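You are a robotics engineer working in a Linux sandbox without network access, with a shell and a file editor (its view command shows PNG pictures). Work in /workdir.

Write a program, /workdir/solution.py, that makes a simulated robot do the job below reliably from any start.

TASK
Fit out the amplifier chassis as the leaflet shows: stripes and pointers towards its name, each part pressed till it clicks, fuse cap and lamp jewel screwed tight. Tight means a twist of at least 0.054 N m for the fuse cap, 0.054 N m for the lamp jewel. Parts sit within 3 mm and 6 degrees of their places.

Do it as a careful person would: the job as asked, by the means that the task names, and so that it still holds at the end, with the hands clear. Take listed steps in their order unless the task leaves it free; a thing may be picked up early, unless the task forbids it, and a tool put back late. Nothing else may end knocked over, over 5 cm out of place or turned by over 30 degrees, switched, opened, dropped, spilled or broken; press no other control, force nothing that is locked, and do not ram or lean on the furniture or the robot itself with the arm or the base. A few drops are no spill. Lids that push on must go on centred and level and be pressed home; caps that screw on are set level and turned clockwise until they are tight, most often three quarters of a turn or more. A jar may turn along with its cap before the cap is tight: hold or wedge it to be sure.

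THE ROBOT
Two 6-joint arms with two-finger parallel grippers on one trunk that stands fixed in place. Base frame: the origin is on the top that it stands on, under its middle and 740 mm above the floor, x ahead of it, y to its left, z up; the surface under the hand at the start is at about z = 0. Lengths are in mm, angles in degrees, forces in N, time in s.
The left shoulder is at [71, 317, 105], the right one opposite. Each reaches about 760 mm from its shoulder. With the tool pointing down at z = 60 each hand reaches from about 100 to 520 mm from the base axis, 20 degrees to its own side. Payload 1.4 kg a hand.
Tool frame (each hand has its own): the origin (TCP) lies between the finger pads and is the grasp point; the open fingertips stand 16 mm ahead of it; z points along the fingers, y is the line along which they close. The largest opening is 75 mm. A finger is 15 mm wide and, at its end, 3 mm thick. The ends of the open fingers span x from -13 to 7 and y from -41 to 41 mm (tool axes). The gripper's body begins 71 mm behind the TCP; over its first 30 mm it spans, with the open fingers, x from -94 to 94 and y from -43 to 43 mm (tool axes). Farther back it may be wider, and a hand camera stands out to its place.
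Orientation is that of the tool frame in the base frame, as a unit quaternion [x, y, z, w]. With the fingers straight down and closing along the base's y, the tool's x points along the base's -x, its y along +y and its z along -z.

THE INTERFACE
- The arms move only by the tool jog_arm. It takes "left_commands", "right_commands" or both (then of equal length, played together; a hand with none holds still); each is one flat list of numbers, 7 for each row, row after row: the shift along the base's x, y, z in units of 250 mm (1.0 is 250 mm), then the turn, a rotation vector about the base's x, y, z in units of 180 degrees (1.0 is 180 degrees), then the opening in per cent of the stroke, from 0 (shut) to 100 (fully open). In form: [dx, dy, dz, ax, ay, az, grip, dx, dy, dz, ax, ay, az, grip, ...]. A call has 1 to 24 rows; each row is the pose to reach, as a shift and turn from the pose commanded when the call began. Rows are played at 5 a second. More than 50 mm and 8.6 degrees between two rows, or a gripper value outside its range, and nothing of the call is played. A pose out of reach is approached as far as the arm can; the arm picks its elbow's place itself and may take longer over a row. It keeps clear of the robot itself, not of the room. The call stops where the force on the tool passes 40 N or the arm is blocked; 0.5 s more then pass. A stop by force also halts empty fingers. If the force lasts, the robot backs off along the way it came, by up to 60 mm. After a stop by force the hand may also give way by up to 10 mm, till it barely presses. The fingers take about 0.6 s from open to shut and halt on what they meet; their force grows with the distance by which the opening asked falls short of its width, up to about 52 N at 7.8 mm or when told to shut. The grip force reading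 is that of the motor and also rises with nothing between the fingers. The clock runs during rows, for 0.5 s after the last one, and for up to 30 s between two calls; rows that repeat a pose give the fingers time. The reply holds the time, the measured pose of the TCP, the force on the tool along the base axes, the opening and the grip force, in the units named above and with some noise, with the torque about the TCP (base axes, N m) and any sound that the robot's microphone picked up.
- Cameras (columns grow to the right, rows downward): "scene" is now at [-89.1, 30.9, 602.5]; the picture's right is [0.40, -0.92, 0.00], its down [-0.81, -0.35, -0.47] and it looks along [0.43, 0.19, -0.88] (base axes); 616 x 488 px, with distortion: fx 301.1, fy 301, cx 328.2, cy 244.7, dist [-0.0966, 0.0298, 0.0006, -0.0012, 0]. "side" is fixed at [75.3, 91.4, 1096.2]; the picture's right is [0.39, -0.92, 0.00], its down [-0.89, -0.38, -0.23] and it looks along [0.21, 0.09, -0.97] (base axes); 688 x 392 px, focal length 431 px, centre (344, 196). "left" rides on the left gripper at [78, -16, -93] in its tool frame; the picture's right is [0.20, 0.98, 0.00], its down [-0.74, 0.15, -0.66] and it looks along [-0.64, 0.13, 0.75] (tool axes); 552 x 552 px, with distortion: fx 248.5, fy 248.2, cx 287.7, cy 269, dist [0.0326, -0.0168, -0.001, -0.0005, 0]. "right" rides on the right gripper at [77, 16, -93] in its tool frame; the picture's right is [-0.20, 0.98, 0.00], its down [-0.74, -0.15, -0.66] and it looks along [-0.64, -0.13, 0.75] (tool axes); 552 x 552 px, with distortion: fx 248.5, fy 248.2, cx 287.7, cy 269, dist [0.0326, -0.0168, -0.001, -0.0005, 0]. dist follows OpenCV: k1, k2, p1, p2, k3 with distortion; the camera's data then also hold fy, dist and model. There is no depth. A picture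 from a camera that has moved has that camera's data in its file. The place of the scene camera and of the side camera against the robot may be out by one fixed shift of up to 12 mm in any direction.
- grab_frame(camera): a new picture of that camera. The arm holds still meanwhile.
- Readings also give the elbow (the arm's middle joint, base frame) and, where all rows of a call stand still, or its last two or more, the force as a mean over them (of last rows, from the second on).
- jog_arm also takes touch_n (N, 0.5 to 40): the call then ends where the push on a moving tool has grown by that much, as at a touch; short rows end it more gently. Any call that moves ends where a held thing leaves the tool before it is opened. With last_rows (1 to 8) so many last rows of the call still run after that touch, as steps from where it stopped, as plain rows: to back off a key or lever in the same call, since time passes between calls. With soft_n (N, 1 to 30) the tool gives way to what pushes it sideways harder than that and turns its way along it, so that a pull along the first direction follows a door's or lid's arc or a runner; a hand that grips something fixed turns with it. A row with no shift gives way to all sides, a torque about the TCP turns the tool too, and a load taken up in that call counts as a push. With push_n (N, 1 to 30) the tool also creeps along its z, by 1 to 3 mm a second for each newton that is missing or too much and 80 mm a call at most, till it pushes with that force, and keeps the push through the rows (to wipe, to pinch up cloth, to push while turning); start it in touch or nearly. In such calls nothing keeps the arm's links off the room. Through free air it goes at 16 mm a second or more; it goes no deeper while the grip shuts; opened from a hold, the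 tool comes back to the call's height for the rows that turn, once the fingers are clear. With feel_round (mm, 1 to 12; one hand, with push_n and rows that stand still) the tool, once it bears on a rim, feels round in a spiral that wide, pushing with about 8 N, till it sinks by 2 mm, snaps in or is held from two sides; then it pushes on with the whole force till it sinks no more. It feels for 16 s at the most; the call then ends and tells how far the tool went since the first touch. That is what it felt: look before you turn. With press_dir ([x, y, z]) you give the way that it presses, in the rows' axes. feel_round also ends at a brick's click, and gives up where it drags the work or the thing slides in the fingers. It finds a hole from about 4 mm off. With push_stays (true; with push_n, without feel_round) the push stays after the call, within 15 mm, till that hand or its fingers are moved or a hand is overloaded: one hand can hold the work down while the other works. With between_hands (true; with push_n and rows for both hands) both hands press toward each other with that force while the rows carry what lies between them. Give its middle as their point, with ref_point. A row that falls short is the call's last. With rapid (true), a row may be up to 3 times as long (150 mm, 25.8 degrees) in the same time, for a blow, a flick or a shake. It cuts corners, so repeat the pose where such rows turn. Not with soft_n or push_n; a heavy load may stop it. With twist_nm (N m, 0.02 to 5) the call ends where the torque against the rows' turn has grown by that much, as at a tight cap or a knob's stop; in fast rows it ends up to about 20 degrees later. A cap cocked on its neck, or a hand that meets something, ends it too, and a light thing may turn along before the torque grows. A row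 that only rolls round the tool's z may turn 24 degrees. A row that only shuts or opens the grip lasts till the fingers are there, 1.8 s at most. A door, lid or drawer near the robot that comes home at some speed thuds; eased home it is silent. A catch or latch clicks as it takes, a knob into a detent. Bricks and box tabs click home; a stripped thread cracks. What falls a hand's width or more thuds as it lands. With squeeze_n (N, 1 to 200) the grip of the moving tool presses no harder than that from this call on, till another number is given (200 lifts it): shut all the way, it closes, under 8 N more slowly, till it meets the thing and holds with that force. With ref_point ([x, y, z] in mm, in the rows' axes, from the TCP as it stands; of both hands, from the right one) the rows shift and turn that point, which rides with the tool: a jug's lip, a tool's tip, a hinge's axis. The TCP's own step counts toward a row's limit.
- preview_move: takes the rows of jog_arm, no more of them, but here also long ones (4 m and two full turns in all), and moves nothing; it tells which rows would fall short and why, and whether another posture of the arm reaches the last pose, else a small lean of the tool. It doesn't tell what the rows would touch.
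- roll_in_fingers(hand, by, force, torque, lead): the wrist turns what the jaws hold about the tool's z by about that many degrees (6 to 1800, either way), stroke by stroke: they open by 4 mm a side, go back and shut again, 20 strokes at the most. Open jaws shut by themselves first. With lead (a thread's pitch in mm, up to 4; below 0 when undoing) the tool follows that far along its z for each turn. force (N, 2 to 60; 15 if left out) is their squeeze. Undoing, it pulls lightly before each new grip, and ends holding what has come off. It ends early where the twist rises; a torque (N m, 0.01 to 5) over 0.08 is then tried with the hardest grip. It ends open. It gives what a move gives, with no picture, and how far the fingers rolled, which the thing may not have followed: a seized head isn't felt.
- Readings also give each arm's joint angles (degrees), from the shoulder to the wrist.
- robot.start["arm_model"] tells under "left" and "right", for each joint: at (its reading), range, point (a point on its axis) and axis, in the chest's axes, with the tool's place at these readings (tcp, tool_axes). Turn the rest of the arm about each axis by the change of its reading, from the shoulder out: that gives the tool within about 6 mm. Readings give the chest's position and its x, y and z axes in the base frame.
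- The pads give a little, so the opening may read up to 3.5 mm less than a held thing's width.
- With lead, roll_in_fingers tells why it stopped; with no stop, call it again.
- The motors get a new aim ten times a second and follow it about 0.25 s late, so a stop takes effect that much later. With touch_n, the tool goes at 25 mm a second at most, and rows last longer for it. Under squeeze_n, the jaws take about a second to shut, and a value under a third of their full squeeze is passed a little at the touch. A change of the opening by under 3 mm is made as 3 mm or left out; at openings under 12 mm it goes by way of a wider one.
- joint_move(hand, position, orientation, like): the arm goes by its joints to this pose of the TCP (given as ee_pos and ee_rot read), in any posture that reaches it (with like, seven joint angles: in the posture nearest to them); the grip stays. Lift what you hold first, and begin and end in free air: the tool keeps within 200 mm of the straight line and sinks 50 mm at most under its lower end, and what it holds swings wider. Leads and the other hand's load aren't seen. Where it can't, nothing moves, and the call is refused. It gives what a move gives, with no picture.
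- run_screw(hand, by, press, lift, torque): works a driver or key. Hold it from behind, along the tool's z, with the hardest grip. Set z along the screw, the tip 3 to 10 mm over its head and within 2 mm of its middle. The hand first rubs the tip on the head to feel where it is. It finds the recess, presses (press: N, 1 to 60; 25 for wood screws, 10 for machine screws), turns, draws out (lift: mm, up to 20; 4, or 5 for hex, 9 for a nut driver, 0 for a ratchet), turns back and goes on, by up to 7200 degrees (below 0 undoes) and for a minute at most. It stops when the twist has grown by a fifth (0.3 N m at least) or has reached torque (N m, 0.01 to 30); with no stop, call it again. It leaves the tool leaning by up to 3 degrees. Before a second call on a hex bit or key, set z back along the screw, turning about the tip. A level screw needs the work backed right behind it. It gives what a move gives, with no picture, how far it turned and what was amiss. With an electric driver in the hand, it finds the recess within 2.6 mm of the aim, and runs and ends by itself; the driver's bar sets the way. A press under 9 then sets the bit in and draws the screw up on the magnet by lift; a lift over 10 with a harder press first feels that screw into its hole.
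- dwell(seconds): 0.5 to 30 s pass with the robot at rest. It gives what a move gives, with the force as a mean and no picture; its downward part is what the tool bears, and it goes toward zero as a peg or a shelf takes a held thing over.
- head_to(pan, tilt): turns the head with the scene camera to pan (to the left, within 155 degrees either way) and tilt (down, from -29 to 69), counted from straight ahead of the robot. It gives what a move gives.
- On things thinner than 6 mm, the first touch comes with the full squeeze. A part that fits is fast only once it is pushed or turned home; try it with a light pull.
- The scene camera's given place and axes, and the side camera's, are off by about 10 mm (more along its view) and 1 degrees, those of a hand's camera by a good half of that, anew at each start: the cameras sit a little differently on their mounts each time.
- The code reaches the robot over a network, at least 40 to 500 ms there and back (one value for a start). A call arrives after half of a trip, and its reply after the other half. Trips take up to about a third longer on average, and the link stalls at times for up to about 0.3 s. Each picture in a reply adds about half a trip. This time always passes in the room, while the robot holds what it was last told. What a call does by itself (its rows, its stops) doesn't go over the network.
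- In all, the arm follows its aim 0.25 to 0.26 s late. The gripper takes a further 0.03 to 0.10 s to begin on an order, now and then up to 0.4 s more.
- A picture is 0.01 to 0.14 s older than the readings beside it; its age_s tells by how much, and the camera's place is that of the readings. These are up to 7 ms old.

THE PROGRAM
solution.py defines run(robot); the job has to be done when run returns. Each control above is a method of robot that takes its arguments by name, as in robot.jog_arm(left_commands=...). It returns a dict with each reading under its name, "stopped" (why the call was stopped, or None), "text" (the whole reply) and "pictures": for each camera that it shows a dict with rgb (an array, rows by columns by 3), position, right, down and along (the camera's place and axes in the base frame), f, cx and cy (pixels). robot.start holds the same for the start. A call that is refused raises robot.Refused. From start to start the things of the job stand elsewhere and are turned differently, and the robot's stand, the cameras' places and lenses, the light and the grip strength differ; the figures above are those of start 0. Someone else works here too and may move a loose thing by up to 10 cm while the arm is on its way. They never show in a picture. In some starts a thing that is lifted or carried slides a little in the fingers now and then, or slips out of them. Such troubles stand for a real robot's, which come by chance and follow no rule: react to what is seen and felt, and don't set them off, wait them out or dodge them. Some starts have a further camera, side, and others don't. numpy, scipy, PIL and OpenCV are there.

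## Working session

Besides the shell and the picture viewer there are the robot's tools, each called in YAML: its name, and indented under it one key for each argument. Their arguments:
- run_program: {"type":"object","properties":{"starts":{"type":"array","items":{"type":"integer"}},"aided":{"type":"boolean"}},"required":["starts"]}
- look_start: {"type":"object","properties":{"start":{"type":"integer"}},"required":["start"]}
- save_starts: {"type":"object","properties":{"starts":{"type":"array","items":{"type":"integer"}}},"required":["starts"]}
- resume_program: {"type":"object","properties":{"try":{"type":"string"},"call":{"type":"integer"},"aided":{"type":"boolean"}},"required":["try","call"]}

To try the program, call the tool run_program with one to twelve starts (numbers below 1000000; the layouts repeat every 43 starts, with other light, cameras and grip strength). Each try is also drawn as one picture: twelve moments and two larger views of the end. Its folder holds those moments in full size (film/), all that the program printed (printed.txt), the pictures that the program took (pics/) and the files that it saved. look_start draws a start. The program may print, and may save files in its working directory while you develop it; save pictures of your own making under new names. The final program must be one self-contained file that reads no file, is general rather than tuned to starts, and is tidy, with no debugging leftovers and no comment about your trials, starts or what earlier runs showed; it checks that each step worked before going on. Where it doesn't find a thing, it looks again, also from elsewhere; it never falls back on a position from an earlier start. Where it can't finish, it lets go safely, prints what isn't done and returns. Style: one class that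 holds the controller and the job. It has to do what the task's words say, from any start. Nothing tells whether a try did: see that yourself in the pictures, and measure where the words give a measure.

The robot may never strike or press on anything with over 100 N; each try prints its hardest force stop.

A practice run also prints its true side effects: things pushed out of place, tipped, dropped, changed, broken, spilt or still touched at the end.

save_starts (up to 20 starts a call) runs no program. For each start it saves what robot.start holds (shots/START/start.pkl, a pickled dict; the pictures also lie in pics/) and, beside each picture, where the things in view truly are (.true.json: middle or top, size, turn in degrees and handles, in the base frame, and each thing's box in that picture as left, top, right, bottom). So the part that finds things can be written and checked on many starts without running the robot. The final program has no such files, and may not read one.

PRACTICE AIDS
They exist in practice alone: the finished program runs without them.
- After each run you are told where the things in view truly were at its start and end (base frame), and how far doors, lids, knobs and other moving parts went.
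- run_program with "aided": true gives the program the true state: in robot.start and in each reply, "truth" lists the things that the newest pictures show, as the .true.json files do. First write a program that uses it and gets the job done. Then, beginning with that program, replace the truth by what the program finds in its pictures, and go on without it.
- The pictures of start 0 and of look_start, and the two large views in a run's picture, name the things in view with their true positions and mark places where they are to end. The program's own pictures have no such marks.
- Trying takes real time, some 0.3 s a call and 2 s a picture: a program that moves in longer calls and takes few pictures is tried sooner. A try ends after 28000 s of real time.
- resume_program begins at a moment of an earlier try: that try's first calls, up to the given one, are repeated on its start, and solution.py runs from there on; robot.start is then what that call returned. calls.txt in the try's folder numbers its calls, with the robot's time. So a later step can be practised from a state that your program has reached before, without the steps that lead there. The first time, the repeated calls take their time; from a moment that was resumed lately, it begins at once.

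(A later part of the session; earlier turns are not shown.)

```bash
cd /workdir && cat src/d_class.py src/e_plan.py
```

```text
class AmplifierFitter:
    """The controller of both arms and the job that they do."""

    def __init__(self, robot):
        self.robot = robot
        self.reply = robot.start
        self.base, self.limits, self.mount = {}, {}, {}
        for hand in HANDS:
            model = robot.start["arm_model"][hand]
            self.base[hand] = np.add(robot.start["chest position"], [*model["point"][0][:2], model["point"][1][2]])
            self.limits[hand] = np.delete(model["range"], 2, 0).T
        self.read = {hand: self.read_pose(hand) for hand in HANDS}
        self.aim = dict(self.read)
        self.opening = dict.fromkeys(HANDS, OPEN)
        self.calibration = {hand: CALIBRATION_MEAN.copy() for hand in HANDS}
        self.finger_fix = {}
        self.fixes = []
        self.places = []
        self.landmark = {}
        self.mark_pictures = [mark_picture(name, width, height) for name, _, width, height in MARKS]
        self.kinds = {name: make_kind(name, facts) for name, facts in KINDS.items()}
        self.parts, self.seats, self.holders, self.unseen = [], [], [], []
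        self.rng = np.random.default_rng(0)
        self.held = dict.fromkeys(HANDS)
        self.greys = {hand: [] for hand in HANDS}
        self.clicks = 0

    def place(self, name):
        """Pose of the chassis or of the tray on a hand's side."""
        return self.places[self.landmark[name]]

    @property
    def chassis(self):
        return self.place("chassis")

    # ------------------------------------------------------------ kinematics

    def links(self, hand, joints):
        """Frames of shoulder, elbow, wrist pitch, wrist yaw and tool for joint angles (... x 6)."""
        side = HANDS[hand]
        q = np.moveaxis(joints, -1, 0)
        shoulder = shift(*self.base[hand]) @ turn("z", side * q[0]) @ shift(20, 0, 0) @ turn("y", q[1])
        elbow = shoulder @ shift(0, 0, 264) @ turn("y", q[2])
        pitch = elbow @ shift(-60, 0, 245) @ turn("y", q[3])
        yaw = pitch @ shift(0, 0, 74) @ turn("x", side * (q[4] - 90))
        return shoulder, elbow, pitch, yaw, yaw @ turn("z", side * q[5]) @ shift(*TCP_OFFSET)

    def solve(self, hand, tool):
        """Joint angles at which an ideal arm has this tool pose; NaN where it is too far away."""
        side = HANDS[hand]
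        wrist = tool[..., :3, 3] - tool[..., :3, :3] @ TCP_OFFSET - self.base[hand]
        swing = heading(wrist)
        local = turn("z", -swing) @ tool
        pitch = np.arctan2(local[..., 0, 2], local[..., 2, 2]) % (2 * np.pi)
        out = np.hypot(wrist[..., 0], wrist[..., 1]) - 20 - 74 * np.sin(pitch)
        up = wrist[..., 2] - 74 * np.cos(pitch)
        forearm = np.hypot(60, 245)
        cosine = (out ** 2 + up ** 2 - 264 ** 2 - forearm ** 2) / (2 * 264 * forearm)
        bend = np.arccos(np.where(np.abs(cosine) < 1, cosine, np.nan))
        shoulder = np.arctan2(out, up) - np.arctan2(forearm * np.sin(bend), 264 + forearm * cosine)
        elbow = bend + np.arctan2(60, 245)
        yaw = np.pi / 2 - side * np.arcsin(np.clip(local[..., 1, 2], -1, 1))
        roll = side * np.arctan2(local[..., 1, 0], local[..., 1, 1])
        return np.degrees(np.stack([side * np.radians(swing), shoulder, elbow, pitch - shoulder - elbow, yaw, roll], -1))

    def levers(self, hand, joints, point):
        """The torque (N m) in each joint for each newton that acts downward on a point of the tool."""
        shoulder, elbow, pitch, yaw, tool = self.links(hand, joints)
        point = (tool[..., :3, :3] * np.asarray(point)[..., None, :]).sum(-1) + tool[..., :3, 3]
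        torques = [(np.cross(point - frame[..., :3, 3], [0, 0, -1e-3]) * frame[..., :3, axis]).sum(-1)
                   for frame, axis in ((shoulder, 1), (elbow, 1), (pitch, 1), (yaw, 0), (yaw, 2))]
        return np.stack([0 * torques[0], *torques], -1) * [1, 1, 1, 1, HANDS[hand], HANDS[hand]]

    def joint_errors(self, hand, joints, calibration):
        """By how much the joints truly stand beyond what they read."""
        return calibration[:6] + self.levers(hand, joints, (-44, 0, -86)) * [0, *calibration[12:16], 0]

    def true_tool(self, hand, joints, calibration=None):
        calibration = self.calibration[hand] if calibration is None else calibration
        tool = self.links(hand, joints + self.joint_errors(hand, joints, calibration))[-1]
        return self.base_step(hand, calibration) @ tool

    def base_step(self, hand, calibration):
        lean = turn("x", calibration[19]) @ turn("y", calibration[20])
        middle = self.base[hand] + [300, 0, 0]
        return shift(*middle + calibration[16:19]) @ lean @ shift(*-middle)

    def joints_for(self, hand, tool):
        """Joint readings at which the tool truly has this pose."""
        ideal = self.solve(hand, inverse(self.base_step(hand, self.calibration[hand])) @ tool)
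        joints = ideal - self.calibration[hand][:6]
        for _ in range(2):
            joints = ideal - self.joint_errors(hand, joints, self.calibration[hand])
        return joints

    def joint_room(self, hand, joints):
        """Degrees to the nearest end of a joint; a nearly straight elbow counts as one."""
        low, high = self.limits[hand]
        room = np.minimum(np.minimum(joints - low, high - joints).min(-1), (joints[..., 2] - 30) / 2)
        return np.nan_to_num(room, nan=-99.0)

    def joints(self, hand):
        return self.solve(hand, self.read[hand])

    def tool(self, hand):
        return self.true_tool(hand, self.joints(hand))

    def camera_mount(self, hand, calibration=None):
        calibration = self.calibration[hand] if calibration is None else calibration
        return inverse(to_pose(calibration[6:12])) @ self.mount[hand]

    # ------------------------------------------------------------ moving

    def read_pose(self, hand):
        pose = self.links(hand, np.delete(self.reply[hand + "_joint angles"], 2))[-1]
        pose[:3, 3] = self.reply[hand + "_ee_pos"]
        return pose

    def take_reply(self, reply):
        self.reply = reply
        self.read = {hand: self.read_pose(hand) for hand in HANDS}
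        self.clicks += bool(re.search("heard:.*(snap|click)", reply["text"]))
        return reply

    def play(self, hand, joints, **options):
        """Plays rows of joint readings."""
        poses = self.links(hand, np.array(joints))[-1]
        if not np.isfinite(poses).all():
            raise Setback(f"the {hand} arm does not reach that far")
        for first in range(0, len(poses), 24):
            rows, aim = poses[first:first + 24], self.aim[hand]
            turns = Rotation.from_matrix(rows[:, :3, :3] @ aim[:3, :3].T).as_rotvec() / np.pi
            grip = np.full((len(rows), 1), 100 * self.opening[hand] / OPEN)
            commands = np.hstack([(rows[:, :3, 3] - aim[:3, 3]) / 250, turns, grip]).ravel().tolist()
            try:
                reply = self.take_reply(self.robot.jog_arm(**{hand + "_commands": commands}, **options))
            except self.robot.Refused as refusal:
                raise Setback(f"a move of the {hand} arm was refused: {refusal}") from None
            self.aim[hand] = rows[-1]
            short = re.search(r"out of reach.*?row (\d+)(.*short by ([\d.]+) mm)?", reply["text"])
            if reply["stopped"]:
                self.aim[hand] = self.read[hand]
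                raise Setback(f"the {hand} arm was stopped: {reply['stopped']}")
            if short:
                before, wanted = [aim, *rows][int(short[1]) - 1:int(short[1]) + 1]
                step = to_step(inverse(before) @ wanted)
                reached = 1 - float(short[3] or 0) / (np.linalg.norm(step[:3]) + 1e-6)
                self.aim[hand] = before @ to_pose(step * max(reached, 0))
                raise Setback(f"the {hand} arm fell short: {short[0]}")

    def aimed_joints(self, hand):
        """The joint angles that the arm is told to hold."""
        return self.solve(hand, self.aim[hand])

    def spaced(self, hand, path, stride):
        """Rows along a path of joint angles that are at most a stride (mm) and 7 degrees apart and ease in and out."""
        fine = np.concatenate([np.linspace(a, b, 40, endpoint=False) for a, b in zip(path, path[1:])] + [path[-1:]])
        poses = self.links(hand, fine)[-1]
        steps = to_step(inverse(poses[:-1]) @ poses[1:])
        cost = np.maximum(np.linalg.norm(steps[:, :3], axis=1) / stride, np.linalg.norm(steps[:, 3:], axis=1) / 7)
        cost = np.concatenate([[0], np.cumsum(cost + 1e-9)])
        ease = np.minimum(1, np.minimum(np.arange(1, 200), 3) / 3)
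        count = int(np.ceil(cost[-1])) + 2
        pace = np.minimum(ease[:count], ease[:count][::-1]) if count < 200 else np.ones(count)
        marks = np.cumsum(pace) / pace.sum() * cost[-1]
        return np.stack([np.interp(marks, cost, column) for column in fine.T], 1)

    def straight(self, hand, start, goal):
        """Joint readings along the straight line between two true tool poses."""
        step = to_step(inverse(start) @ goal)
        return self.joints_for(hand, start @ to_pose(np.linspace(0, 1, 7)[:, None] * step))

    def follow(self, hand, path, stride=30):
        rows = self.spaced(hand, np.vstack([self.aimed_joints(hand), path]), stride)
        self.play(hand, [*rows, rows[-1]])

    def glide(self, hand, goal, stride=15):
        """Moves the tool straight to a true pose."""
        start = self.true_tool(hand, self.aimed_joints(hand))
        path = self.straight(hand, start, goal)[1:]
        if not np.isfinite(path).all():
            raise Setback(f"the {hand} arm does not reach that far")
        self.follow(hand, path, stride)

    def settle(self, hand, tolerance=0.9):
        """Shakes off the joints' friction and makes up for a load, so that the free tool stands where it should."""
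        joints, trim = self.aimed_joints(hand), np.eye(4)
        for _ in range(3):
            self.play(hand, joints + SHAKE)
            gap = to_step(inverse(self.aim[hand]) @ self.read[hand])
            miss = np.linalg.norm(gap[:3])
            if miss < tolerance:
                return
            nudge = to_pose(gap * (1 if miss > 2 else 0.6))
            self.aim[hand], trim = self.aim[hand] @ nudge, trim @ nudge
        if miss > 2.5:
            self.aim[hand] = self.aim[hand] @ inverse(trim)
            self.follow(hand, [joints])
            raise Setback(f"the {hand} hand is caught on something")

    def set_opening(self, hand, opening, **options):
        self.opening[hand] = float(np.clip(opening, 0, OPEN))
        self.play(hand, [self.aimed_joints(hand)] * 3, **options)
        return self.reply[hand + "_opening"]

    # ------------------------------------------------------------ keeping clear

    def furniture(self):
        """Clouds of points on all that stands on the table apart from the parts."""
        clouds = [carry(self.chassis, box_points(*box, top, top, 1.3)) for *box, top in FURNITURE]
        leaflet = box_points(185, 345, -330, 220, 0, 0, 1.3)
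        leaflet[:, 2] = np.minimum((leaflet[:, 0] - 175) * 2.2, 280) - CHASSIS_TOP
        clouds.append(carry(self.chassis, leaflet))
        for spot in self.seats + self.holders:
            if spot.fixture:
                clouds.append(carry(self.fixture_pose(spot), spot.fixture.kind.cloud))
        for tray in map(self.place, HANDS):
            x, y = TRAY_HALF
            floor = box_points(-x, x, -y, y, TRAY_FLOOR, TRAY_FLOOR, 1.3)
            floor[(np.abs(floor[:, :2]) > (x - 7, y - 7)).any(1), 2] = TRAY_RIM
            clouds.append(carry(tray, floor))
        clouds.append(turned_points([(55, 700), (0, 700)], 1.3))
        return clouds

    def obstacles(self, hand, without=()):
        """Height layers of everything that this hand must keep clear of."""
        clouds = self.furniture()
        for other, base in self.base.items():
            radius, height = (62, 150) if other == hand else (100, 450)
            clouds.append(turned_points([(radius, height), (0, height)], 1.3) + [*base[:2], 0])
            clouds.append(box_points(-45, 45, -110, 110, 8, 8, 1.3) + [*base[:2], 0])
        for part in self.parts:
            if part.pose is not None and all(part is not other for other in (*without, *self.held.values())):
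                clouds.append(carry(part.pose, part.kind.cloud))
        clouds += self.unseen
        return height_layers(clouds)

    def hand_points(self, hand):
        """Points on the hand and on what it holds, in the tool frame."""
        part = self.held[hand]
        if part is None:
            return gripper_points(self.opening[hand])
        return np.vstack([gripper_points(2 * part.kind.radius), carry(part.in_hand, part.kind.hull)])

    def route(self, hand, goal, layers):
        """Joint angles along a way to a goal that keeps well clear, or None."""
        start, points = self.aimed_joints(hand), self.hand_points(hand)
        ends = clearance(layers, self.true_tool(hand, np.array([start, goal])), points)
        low, high = self.limits[hand]
        best = (np.inf, None, -99)
        for count, wildness in ((1, 0.0), (60, 0.5), (120, 1.0), (240, 1.6), (300, 1.0), (300, 2.2)):
            lift = np.array([0, -14, -4, -4, 0, 0]) * self.rng.uniform(0, 2, (count, 2, 1))
            noise = self.rng.normal(size=(count, 2, 6)) * [4, 4, 9, 9, 4, 8]
            shares = np.sort(self.rng.uniform(-0.3, 1.3, (count, 2, 1)).clip(0, 1), 1)
            vias = np.clip(start + shares * (goal - start) + wildness * (lift + noise), low + 3, high - 3)
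            vias[..., 2] = np.maximum(vias[..., 2], 36)
            paths = np.concatenate([np.tile(start, (count, 1, 1)), vias, np.tile(goal, (count, 1, 1))], 1)
            steps = np.diff(paths, axis=1)
            share = (np.arange(12)[:, None] + 0.5) / 12
            room = clearance(layers, self.true_tool(hand, paths[:, :3, None] + steps[:, :, None] * share), points)
            lengths = np.linalg.norm(steps * [6, 6, 5, 4, 3, 1.5], axis=-1)
            risk = np.where(room < 0, 200 - 10 * room, (1 - room / MARGINS[-1]) ** 2 * 30)
            costs = ((lengths + 5) * (1 + risk.mean(-1))).sum(1)
            k = costs.argmin()
            if costs[k] < best[0]:
                best = (costs[k], paths[k, 1:], room[k].min())
            if best[2] >= (MARGINS[-1] if count == 1 else min(20, *ends)):
                break
        return best[1] if best[2] >= min(4, *ends) else None

    def travel(self, hand, goal, layers=None):
        """Takes the arm through free air to these joint angles, the other arm out of its way."""
        other = self.other(hand)
        if not np.isfinite(goal).all():
            raise Setback(f"the {hand} arm does not reach that far")
        if not np.array_equal(goal, PARKED) and np.abs(self.joints(other) - PARKED).max() > 5:
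            self.travel(other, PARKED)
        path = self.route(hand, goal, self.obstacles(hand) if layers is None else layers)
        if path is None:
            raise Setback(f"no free way for the {hand} arm")
        self.follow(hand, path, 35)

    def other(self, hand):
        return next(other for other in HANDS if other != hand)

    def rise(self, hand, height):
        """Lifts the hand straight up, as far as the arm reaches."""
        start = self.true_tool(hand, self.aimed_joints(hand))
        goals = shift(0, 0, np.linspace(0, height, 13)) @ start
        within = np.cumprod(self.joint_room(hand, self.joints_for(hand, goals[1:])) > 0.5).sum()
        if within:
            self.glide(hand, goals[within])

    def back_out(self, hand):
        """Draws the hand straight out of a tight place: up, or if it is empty also back along its fingers."""
        start = self.true_tool(hand, self.aimed_joints(hand))
        ways = unit([0, 0, 1] - np.outer([0] if self.held[hand] else [0, 1, 9], start[:3, 2]))
        goals = shift(*np.multiply.outer(ways.T, np.arange(0, 90, 6))) @ start
        room = clearance(self.obstacles(hand), goals, self.hand_points(hand)).clip(None, 6)
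        within = np.cumprod(self.joint_room(hand, self.joints_for(hand, goals)) > 0.5, 1)
        room = np.where(within, room, room[:, :1] - 1)
        way = room.sum(1).argmax()
        if room[way].argmax():
            self.glide(hand, goals[way, room[way].argmax()], 8)

    def look_at(self, hand, point, distance, earlier=(), without=(), side=None):
        """Takes a view of a point from about this distance: from a given side, or from elsewhere than the earlier views."""
        count = 5000
        uniform = lambda low, high: self.rng.uniform(low, high, count)
        swing = heading(np.asarray(point) - self.base[hand])
        tools = (turn("z", swing + uniform(-25, 25)) @ turn("y", 180 - uniform(-10, 50)) @ turn("x", uniform(-25, 25))
                 @ turn("z", uniform(-110, 110)))
        ranges = distance * uniform(0.85, 1.0) ** self.rng.choice([1, -1, -4], count)
        aside = uniform(-1, 1)
        sights = (turn("y", -uniform(8, 30)) @ turn("x", 15 * aside))[:, :3, 2] * ranges[:, None]
        mount = self.camera_mount(hand)[:3, 3]
        tools[:, :3, 3] = point - np.einsum("nij,nj->ni", tools[:, :3, :3], mount + sights)
        joints = self.joints_for(hand, tools)
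        usable = self.joint_room(hand, joints) > 3
        tools, joints, ranges, aside = tools[usable], joints[usable], ranges[usable], aside[usable]
        layers = self.obstacles(hand)
        room = clearance(layers, tools, self.hand_points(hand))
        rays = unit(carry(tools, [mount])[:, 0] - point)
        line = point + rays[:, None] * np.linspace(25, distance * 0.8, 20)[:, None]
        blocking = self.obstacles(hand, without)[2] if without else layers[2]
        apart = lambda way: np.degrees(np.arccos((rays @ unit(way)).clip(-1, 1)))
        cost = (((apart([0, 0, 1]) - 28 if side is None else apart(side)) / 12) ** 2 + (np.log(ranges / distance) / 0.2) ** 2
                + 0.5 * aside ** 2 + (MARGINS[-1] - room) / 5 + (line[..., 2] < blocking[map_cells(line)]).sum(1)
                + np.linalg.norm((joints - self.joints(hand)) * [1, 1, 1, 1, 1, 0.5], axis=1) / 60)
        for view in earlier:
            cost += (12 if side is None else 3) * np.exp(-(apart(view.pose[:3, 3] - point) / 28) ** 2)
        cost[room < 14] = np.inf
        if not np.isfinite(cost).any():
            raise Setback(f"the {hand} camera finds no place to look from")
        self.travel(hand, joints[cost.argmin()], layers)
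        self.take_reply(self.robot.dwell(seconds=0.5))
        return self.steady_view(hand)
```

```bash
cd /workdir && sed -n 175,240p src/c_math.py && cat src/f_see.py
```

```text
    return np.take_along_axis(offset, best, 1), np.take_along_axis(weight, best, 1)


def fit_outline(outlines, spread, reaches=(12, 5, 2.5), mean=None):
    """Fits the step of a rigid thing's frame that lays its outline on the edges of one or more views.

    outlines(step) gives (view, frame, points, tangents, signs) for each view. Returns the step,
    the information that the edges give on it and the share of the outline that lies on an edge."""
    spread = np.maximum(spread, 1e-3)
    mean = np.zeros(6) if mean is None else mean
    step, information, support = np.zeros(6), np.zeros((6, 6)), 0.0
    for reach in reaches:
        found = []
        for view, frame, points, tangents, signs in outlines(step):
            if len(points):
                pixels = project(view, carry(frame, points))
                normals = unit(project(view, carry(frame, points + 0.1 * tangents)) - pixels)[:, ::-1] * [1, -1]
                slopes = np.einsum("ni,nij->nj", normals, pixel_slopes(view, frame, points))
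                found.append((slopes, *edge_candidates(view, pixels, normals, signs, reach)))
        if not found:
            return step, np.zeros((6, 6)), 0.0
        slopes, offsets, weights = (np.concatenate(column) for column in zip(*found))
        move = np.zeros(6)
        if reach > 3:
            lags = np.arange(-reach - 3, reach + 3.1, 0.25)
            table = (weights[..., None] * np.exp(-0.5 * ((lags - offsets[..., None]) / (0.4 + reach / 12)) ** 2)).max(1)

            def score(moves):
                index = np.clip(np.round((moves @ slopes.T - lags[0]) * 4).astype(int), 0, len(lags) - 1)
                prior = (((step + moves - mean) / spread) ** 2).sum(1)
                return table[np.arange(len(table)), index].sum(1) - 0.004 * len(table) * prior

            pixel_gain = np.sqrt((slopes ** 2).mean(0)) + 1e-9
            move = search(score, np.minimum(spread, 0.6 * reach / pixel_gain))
        for sigma in (1.0, 0.8, 0.6, 0.5, 0.5):
            gaps = offsets - (slopes @ move)[:, None]
            pull = weights * np.exp(-0.5 * (gaps / sigma) ** 2)
            support = pull.max(1).mean()
            pull = pull / (pull.sum(1, keepdims=True) + 0.15)
            information = slopes.T * pull.sum(1) @ slopes
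            move = move + np.linalg.solve(information + np.diag(spread ** -2.0),
                                          slopes.T @ (pull * gaps).sum(1) - (step + move - mean) / spread ** 2)
        step = to_step(to_pose(step) @ to_pose(move))
    return step, information, support


# ---------------------------------------------------------------- shapes


def spread_along(line, pitch):
    """Points at most a pitch apart along a polyline."""
    line = np.asarray(line, float)
    pieces = [np.linspace(a, b, int(np.linalg.norm(b - a) / pitch) + 1, endpoint=False) for a, b in zip(line, line[1:])]
    return np.vstack(pieces + [line[-1:]])


def turned_points(profile, pitch):
    """Points on the body that a profile (radius, height) sweeps round the z axis."""
    rings = []
    for radius, height in spread_along(profile, pitch):
        angles = np.linspace(0, 2 * np.pi, int(2 * np.pi * radius / pitch) + 1, endpoint=False)
        rings.append(np.stack([radius * np.cos(angles), radius * np.sin(angles), np.full_like(angles, height)], 1))
    return np.vstack(rings)


def box_points(x0, x1, y0, y1, z0, z1, pitch):

    # ------------------------------------------------------------ placing the cameras

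    def make_view(self, picture):
        axes = Rotation.from_matrix(np.array([picture["right"], picture["down"], picture["along"]]).T)
        pose = shift(*picture["position"])
        pose[:3, :3] = axes.as_matrix()
        rgb = np.asarray(picture["rgb"], np.float32)
        return SimpleNamespace(
            pose=pose, rgb=rgb, grey=rgb.mean(2), gradients=gradients(rgb), free=np.ones(rgb.shape[:2], np.float32),
            focal=np.array([picture["f"], picture.get("fy", picture["f"])]), fixes={}, marks=0,
            centre=np.array([picture["cx"], picture["cy"]]), dist=picture.get("dist", np.zeros(5)))

    def grab(self, camera):
        return self.make_view(self.robot.grab_frame(camera=camera)["pictures"][camera])

    def hand_view(self, hand):
        """A picture from a hand's camera, placed by the arm's readings and calibration."""
        view = self.grab(hand)
        self.mount.setdefault(hand, inverse(self.read[hand]) @ view.pose)
        self.read[hand] = view.pose @ inverse(self.mount[hand])
        view.hand, view.joints, view.opening = hand, self.joints(hand), self.reply[hand + "_opening"]
        self.place_view(view)
        if hand not in self.finger_fix and self.held[hand] is None:
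            self.fit_fingers(view)
        self.mask_gripper(view)
        view.grey_level = self.grey_level(view)
        return view

    def steady_view(self, hand):
        """A view from the resting hand, placed exactly by the chassis and the trays where it shows them."""
        view = self.hand_view(hand)
        self.anchor(view)
        return view

    def grey_level(self, view):
        """The colour that the trays' grey has in a view, as its exposure changes from picture to picture."""
        def shown(name, half_x, half_y, height):
            points = carry(self.place(name), level_grid((0, 0, height), half_x, half_y, 10).reshape(-1, 3))
            return sample(view.rgb, project(view, points[in_sight(view, points) & ~self.behind_chassis(view, points)])) + 1

        floors = np.vstack([shown(side, 110, 110, TRAY_FLOOR) for side in HANDS])
        greys = self.greys[view.hand]
        if len(floors) > 50:
            greys.append(np.median(floors, 0))
        usual = np.median(greys, 0) if greys else np.full(3, 110.0)
        levels = np.concatenate([floors[:, 1], shown("chassis", 100, 140, 0.5)[:, 1] / CHASSIS_SHADE])
        return (usual * (np.median(levels) / usual[1] if len(levels) > 30 else 1)).astype(np.float32)

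    def anchor(self, view):
        """Finds the landmarks in a view and improves the calibration by them."""
        known = sum(fix.hand == view.hand for fix in self.fixes)
        spread = np.repeat([(14, 3), (6, 1.2), (4, 0.8), (3, 0.6), (2, 0.4)][min(known, 4)], 3)
        if known < 4:
            self.sight_chassis(view, spread)
        self.fix_by_marks(view, spread, 4.0)
        self.fix_by_marks(view, spread, 2.0)
        if known or view.fixes:
            for side in HANDS:
                self.fix_by_tray(view, side, spread)
        if view.fixes:
            self.note_fixes(view)
            self.calibrate()
        self.place_view(view)

    def anchor_again(self, views):
        """Goes over earlier views once more, now that the calibration tells closely where their landmarks are."""
        spread = np.repeat((2, 0.4), 3)
        self.fixes = [fix for fix in self.fixes if not any(fix.joints is view.joints for view in views)]
        for view in views:
            view.fixes = {}
            self.place_view(view)
            self.fix_by_marks(view, spread, 4.0)
            self.fix_by_marks(view, spread, 2.0)
            for side in HANDS:
                self.fix_by_tray(view, side, spread)
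            if view.fixes:
                self.note_fixes(view)
        self.calibrate()
        for view in views:
            self.place_view(view)

    def place_view(self, view):
        """Sets the pose of a view from the arm's readings and from the landmarks found in it."""
        tool, mount = self.true_tool(view.hand, view.joints), self.camera_mount(view.hand)
        information, pull = np.diag(WOBBLE ** -2.0), np.zeros(6)
        for index, (seen, known) in view.fixes.items():
            information = information + known
            pull += known @ to_step(inverse(tool) @ self.places[index] @ seen @ inverse(mount))
        view.wobble = to_pose(np.linalg.solve(information, pull))
        view.tool = tool @ view.wobble
        view.pose = view.tool @ mount

    def finger_lines(self, hand, opening):
        for outline, side in zip(FINGER_OUTLINES, (HANDS[hand], -HANDS[hand])):
            yield side, (outline + [0, opening / 2, 0]) * [1, side, 1]

    def mask_gripper(self, view):
        """Marks the pixels that the gripper leaves free."""
        shapes = [[(x, y, z) for x in (8, -62) for y in (-65, 65) for z in (-63, -130)]]
        for side, line in self.finger_lines(view.hand, view.opening):
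            root = (FINGER_ROOT + [0, view.opening / 2, 0]) * [1, side, 1]
            shapes += [line[1:6], np.vstack([line[:2], line[5:], root])]
        for corners in shapes:
            pixels = np.round(project(view, carry(view.tool, corners))).astype(np.int32)
            cv2.fillConvexPoly(view.free, cv2.convexHull(pixels), 0)
        view.free = cv2.erode(view.free, np.ones((5, 5)), borderValue=0)

    def fit_fingers(self, view):
        """Finds from the open fingers' outline how the camera truly sits on the hand."""
        points, tangents = [], []
        for side, line in self.finger_lines(view.hand, view.opening):
            for a, b in zip(line, line[1:]):
                count = max(3, int(np.linalg.norm(b - a) / 2))
                points += list(a + (b - a) * (np.arange(count)[:, None] + 0.5) / count)
                tangents += [unit(b - a) * side] * count
        nominal = view.pose @ inverse(self.mount[view.hand])
        step, information, support = fit_outline(
            lambda step: [(view, nominal @ to_pose(step), np.array(points), np.array(tangents), np.ones(len(points)))],
            CALIBRATION_SPREAD[6:12], (30, 12, 4, 2.5))
        if support > 0.5:
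            self.finger_fix[view.hand] = step, np.linalg.cholesky(information + 1e-6 * np.eye(6)).T
            self.calibration[view.hand][6:12] = step
            self.place_view(view)

    def mark_scores(self, view, reach):
        """For each mark in sight: its place and how well the picture matches it at shifts of up to a reach."""
        for (_, place, width, height), (picture, mask) in zip(MARKS, self.mark_pictures):
            area = carry(self.chassis, level_grid(place, height / 2 + 1.5, width / 2 + 1, 3).reshape(-1, 3))
            if not in_sight(view, area).all():
                continue
            half_x, half_y = (np.array(picture.shape) // 2 + round(reach / MARK_PITCH)) * MARK_PITCH
            patch = sample(view.grey, project(view, carry(self.chassis, level_grid(place, half_x, half_y, MARK_PITCH))))
            scores = cv2.matchTemplate(patch, picture, cv2.TM_CCOEFF_NORMED, mask=mask)
            yield np.array(place, float), np.nan_to_num(scores, posinf=0, neginf=0).clip(-1, 1)

    def sight_chassis(self, view, spread):
        """Turns and shifts a view roughly to where it must be to show the marks as it does."""
        reach = round(3 * spread[0] + 12 * spread[3])
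        found = list(self.mark_scores(view, reach))
        if len(found) < 5:
            return
        places = np.array([place for place, _ in found])
        tables = [cv2.GaussianBlur(cv2.dilate(scores.clip(0.3) ** 2, np.ones((5, 5))), (0, 0), 2) for _, scores in found]
        eye = inverse(self.chassis) @ view.pose

        def score(steps):
            rays = carry(eye @ inverse(to_pose(steps)) @ inverse(eye), places) - eye[:3, 3]
            gaps = eye[:3, 3] + rays * ((places[:, 2] - eye[2, 3]) / rays[..., 2])[..., None] - places
            cells = (reach - gaps[..., 1::-1]) / MARK_PITCH
            return sum(sample(table, cells[:, k]) for k, table in enumerate(tables))

        view.pose = view.pose @ to_pose(search(score, spread, 8, 12000))
        view.tool = view.pose @ inverse(self.camera_mount(view.hand))

    def fix_by_marks(self, view, spread, reach):
        """Places a view exactly by the names and sockets of the chassis."""
        places, pixels = [], []
        for place, scores in self.mark_scores(view, reach):
            row, column = np.unravel_index(scores.argmax(), scores.shape)
            if scores[row, column] > 0.7 and 0 < row < len(scores) - 1 and 0 < column < len(scores) - 1:
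                cell = np.array([row + peak_offset(*scores[row - 1:row + 2, column]),
                                 column + peak_offset(*scores[row, column - 1:column + 2])])
                places.append(place)
                pixels.append(project(view, carry(self.chassis, [place + [*(reach - cell * MARK_PITCH), 0]]))[0])
        view.marks = 0
        view.fixes.pop(self.landmark["chassis"], None)
        if len(places) < 2:
            return self.place_view(view)
        points, start, mount = carry(self.chassis, places), view.tool, self.camera_mount(view.hand)

        def misses(step):
            view.tool = start @ to_pose(step)
            view.pose = view.tool @ mount
            return (project(view, points) - pixels).ravel() / 0.15

        step = np.zeros(6)
        for scale in (30, 10, 4, 2, 2):
            gaps = misses(step)
            slopes = np.array([misses(step + 0.01 * e) - gaps for e in np.eye(6)]).T / 0.01
            weights = np.repeat(1 / (1 + (gaps.reshape(-1, 2) ** 2).sum(1) / scale ** 2), 2)
            information = slopes.T * weights @ slopes
            step -= np.linalg.solve(information + np.diag(spread ** -2.0), slopes.T @ (weights * gaps) + step / spread ** 2)
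        view.marks = int((np.linalg.norm(misses(step).reshape(-1, 2), axis=1) < 4).sum())
        if view.marks >= (2 if spread[0] <= 2 else 5):
            view.fixes[self.landmark["chassis"]] = inverse(self.chassis) @ view.pose, information
        else:
            self.place_view(view)

    def fix_by_tray(self, view, side, spread):
        """Finds where a view stands to a tray by the tray's grey edge against the wood."""
        index = self.landmark[side]
        sightings = sum(index in fix.indices for fix in self.fixes)
        spread = spread + np.repeat((0, 0) if sightings > 1 else (4, 0.5), 3)
        in_tool = inverse(view.tool) @ self.places[index]
        points, tangents = tray_outline(carry(inverse(self.places[index]), view.pose[None, :3, 3])[0])
        placed = carry(self.places[index], points)
        shown = in_sight(view, placed) & ~self.behind_chassis(view, placed)
        shown &= np.linalg.norm(placed - view.pose[:3, 3], axis=1) < 450
        if shown.sum() < 45:
            return
        red, _, blue = cv2.split(cv2.GaussianBlur(view.rgb / view.grey_level, (0, 0), 0.6))
        greyest = cv2.erode(np.log((red + 0.1) / (blue + 0.1)), np.ones((9, 9)))[..., None]
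        warmth = SimpleNamespace(**vars(view))
        warmth.gradients = [slope * (greyest < 0.17) for slope in gradients(160 * (red - blue))]
        points, tangents = carry(in_tool, points[shown]), tangents[shown] @ in_tool[:3, :3].T
        step, information, support = fit_outline(
            lambda step: [(warmth, view.tool @ to_pose(step), points, tangents, -np.ones(len(points)))],
            spread, (6 * spread[0], 6, 3, 2.5))
        if support > 0.56:
            view.fixes[index] = inverse(view.tool @ to_pose(step) @ in_tool) @ view.pose, information * 0.5

    def behind_chassis(self, view, points):
        line = carry(inverse(self.chassis), np.linspace(points, view.pose[:3, 3], 60)[1:])
        return np.any([(line > (x0, y0, -99)).all(-1) & (line < (x1, y1, top)).all(-1)
                       for x0, x1, y0, y1, top in FURNITURE], (0, 1))

    def note_fixes(self, view):
        """Keeps for the calibration how a view stood to its landmarks; all of them share the arm's wobble."""
        indices = (list(view.fixes) * 3)[:3]
        blocks = [view.fixes[index][1] * (k < len(view.fixes)) for k, index in enumerate(indices)]
        stacked = np.vstack(blocks)
        information = block_diag(*blocks) - stacked @ np.linalg.solve(sum(blocks) + np.diag(WOBBLE ** -2.0), stacked.T)
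        values, vectors = np.linalg.eigh(information)
        self.fixes.append(SimpleNamespace(
            hand=view.hand, joints=view.joints, indices=indices, seen=[view.fixes[index][0] for index in indices],
            root=(vectors * np.sqrt(values.clip(0))).T))

    def calibrate(self):
        """Fits both arms' errors and the landmarks' places to all the views that show landmarks."""
        start = np.array(self.places)
        fixes = {hand: [np.array([getattr(fix, key) for fix in self.fixes if fix.hand == hand])
                        for key in ("joints", "indices", "seen", "root")] for hand in HANDS}
        size = 2 * len(CALIBRATION_MEAN)

        def misses(x):
            moves = x[size:].reshape(-1, 3)
            places = start @ shift(moves[:, 0], moves[:, 1], 0) @ turn("z", moves[:, 2])
            self.places = list(places)
            rows = [(moves / [30, 30, 4]).ravel()]
            for hand, calibration in zip(HANDS, x[:size].reshape(2, -1)):
                self.calibration[hand] = calibration.copy()
                rows.append((calibration - CALIBRATION_MEAN) / CALIBRATION_SPREAD)
                if hand in self.finger_fix:
                    step, root = self.finger_fix[hand]
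                    rows.append(root @ (calibration[6:12] - step))
                joints, indices, seen, roots = fixes[hand]
                if len(joints):
                    tools = places[indices] @ seen @ inverse(self.camera_mount(hand))
                    gaps = small_step(inverse(self.true_tool(hand, joints))[:, None] @ tools)
                    rows.append(np.einsum("nij,nj->ni", roots, gaps.reshape(-1, 18)).ravel())
            return np.concatenate(rows)

        guess = np.concatenate([*self.calibration.values(), np.zeros(3 * len(start))])
        return misses(least_squares(misses, guess, loss="soft_l1", f_scale=2.0, max_nfev=8, ftol=1e-3, x_scale="jac").x)

    def set_landmark(self, name, pose):
        self.landmark[name] = len(self.places)
        self.places.append(pose)

    def find_chassis(self, view):
        """How well a picture of the scene camera shows the chassis, and the chassis' rough pose in it."""
        pitch = 3.0
        grid = level_grid((330, 0, CHASSIS_TOP + 14), 330, 720, pitch)
        ground = np.log(sample(view.rgb, project(view, grid)).min(2) + 20)
        ground -= cv2.GaussianBlur(ground, (0, 0), 8)
        plan = level_grid(0, 114, 150, pitch)
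        window = np.ones(plan.shape[:2], np.float32)
        contrast = np.sqrt(cv2.matchTemplate(ground ** 2, window, cv2.TM_CCORR) + 0.01 * window.size)
        best = (-1, None)
        for yaw in range(-44, 45, 2):
            local = carry(turn("z", -yaw), plan)
            drawn = np.zeros(plan.shape[:2], np.float32)
            for name, place, width, height in MARKS:
                gap = local[..., :2] - place[:2]
                if name in PIN_RINGS:
                    drawn += np.linalg.norm(gap, axis=-1) < width * 0.8
                else:
                    drawn += 0.4 * (np.abs(gap) < (height / 2, width / 2)).all(-1)
            drawn = cv2.GaussianBlur(drawn, (0, 0), 1) - cv2.GaussianBlur(drawn, (0, 0), 8)
            _, score, _, (column, row) = cv2.minMaxLoc(
                cv2.matchTemplate(ground, drawn, cv2.TM_CCOEFF) / np.linalg.norm(drawn) / contrast)
            if score > best[0]:
                x, y, _ = grid[row + len(plan) // 2, column + plan.shape[1] // 2]
                best = (score, shift(x, y, CHASSIS_TOP) @ turn("z", yaw))
        return best
```

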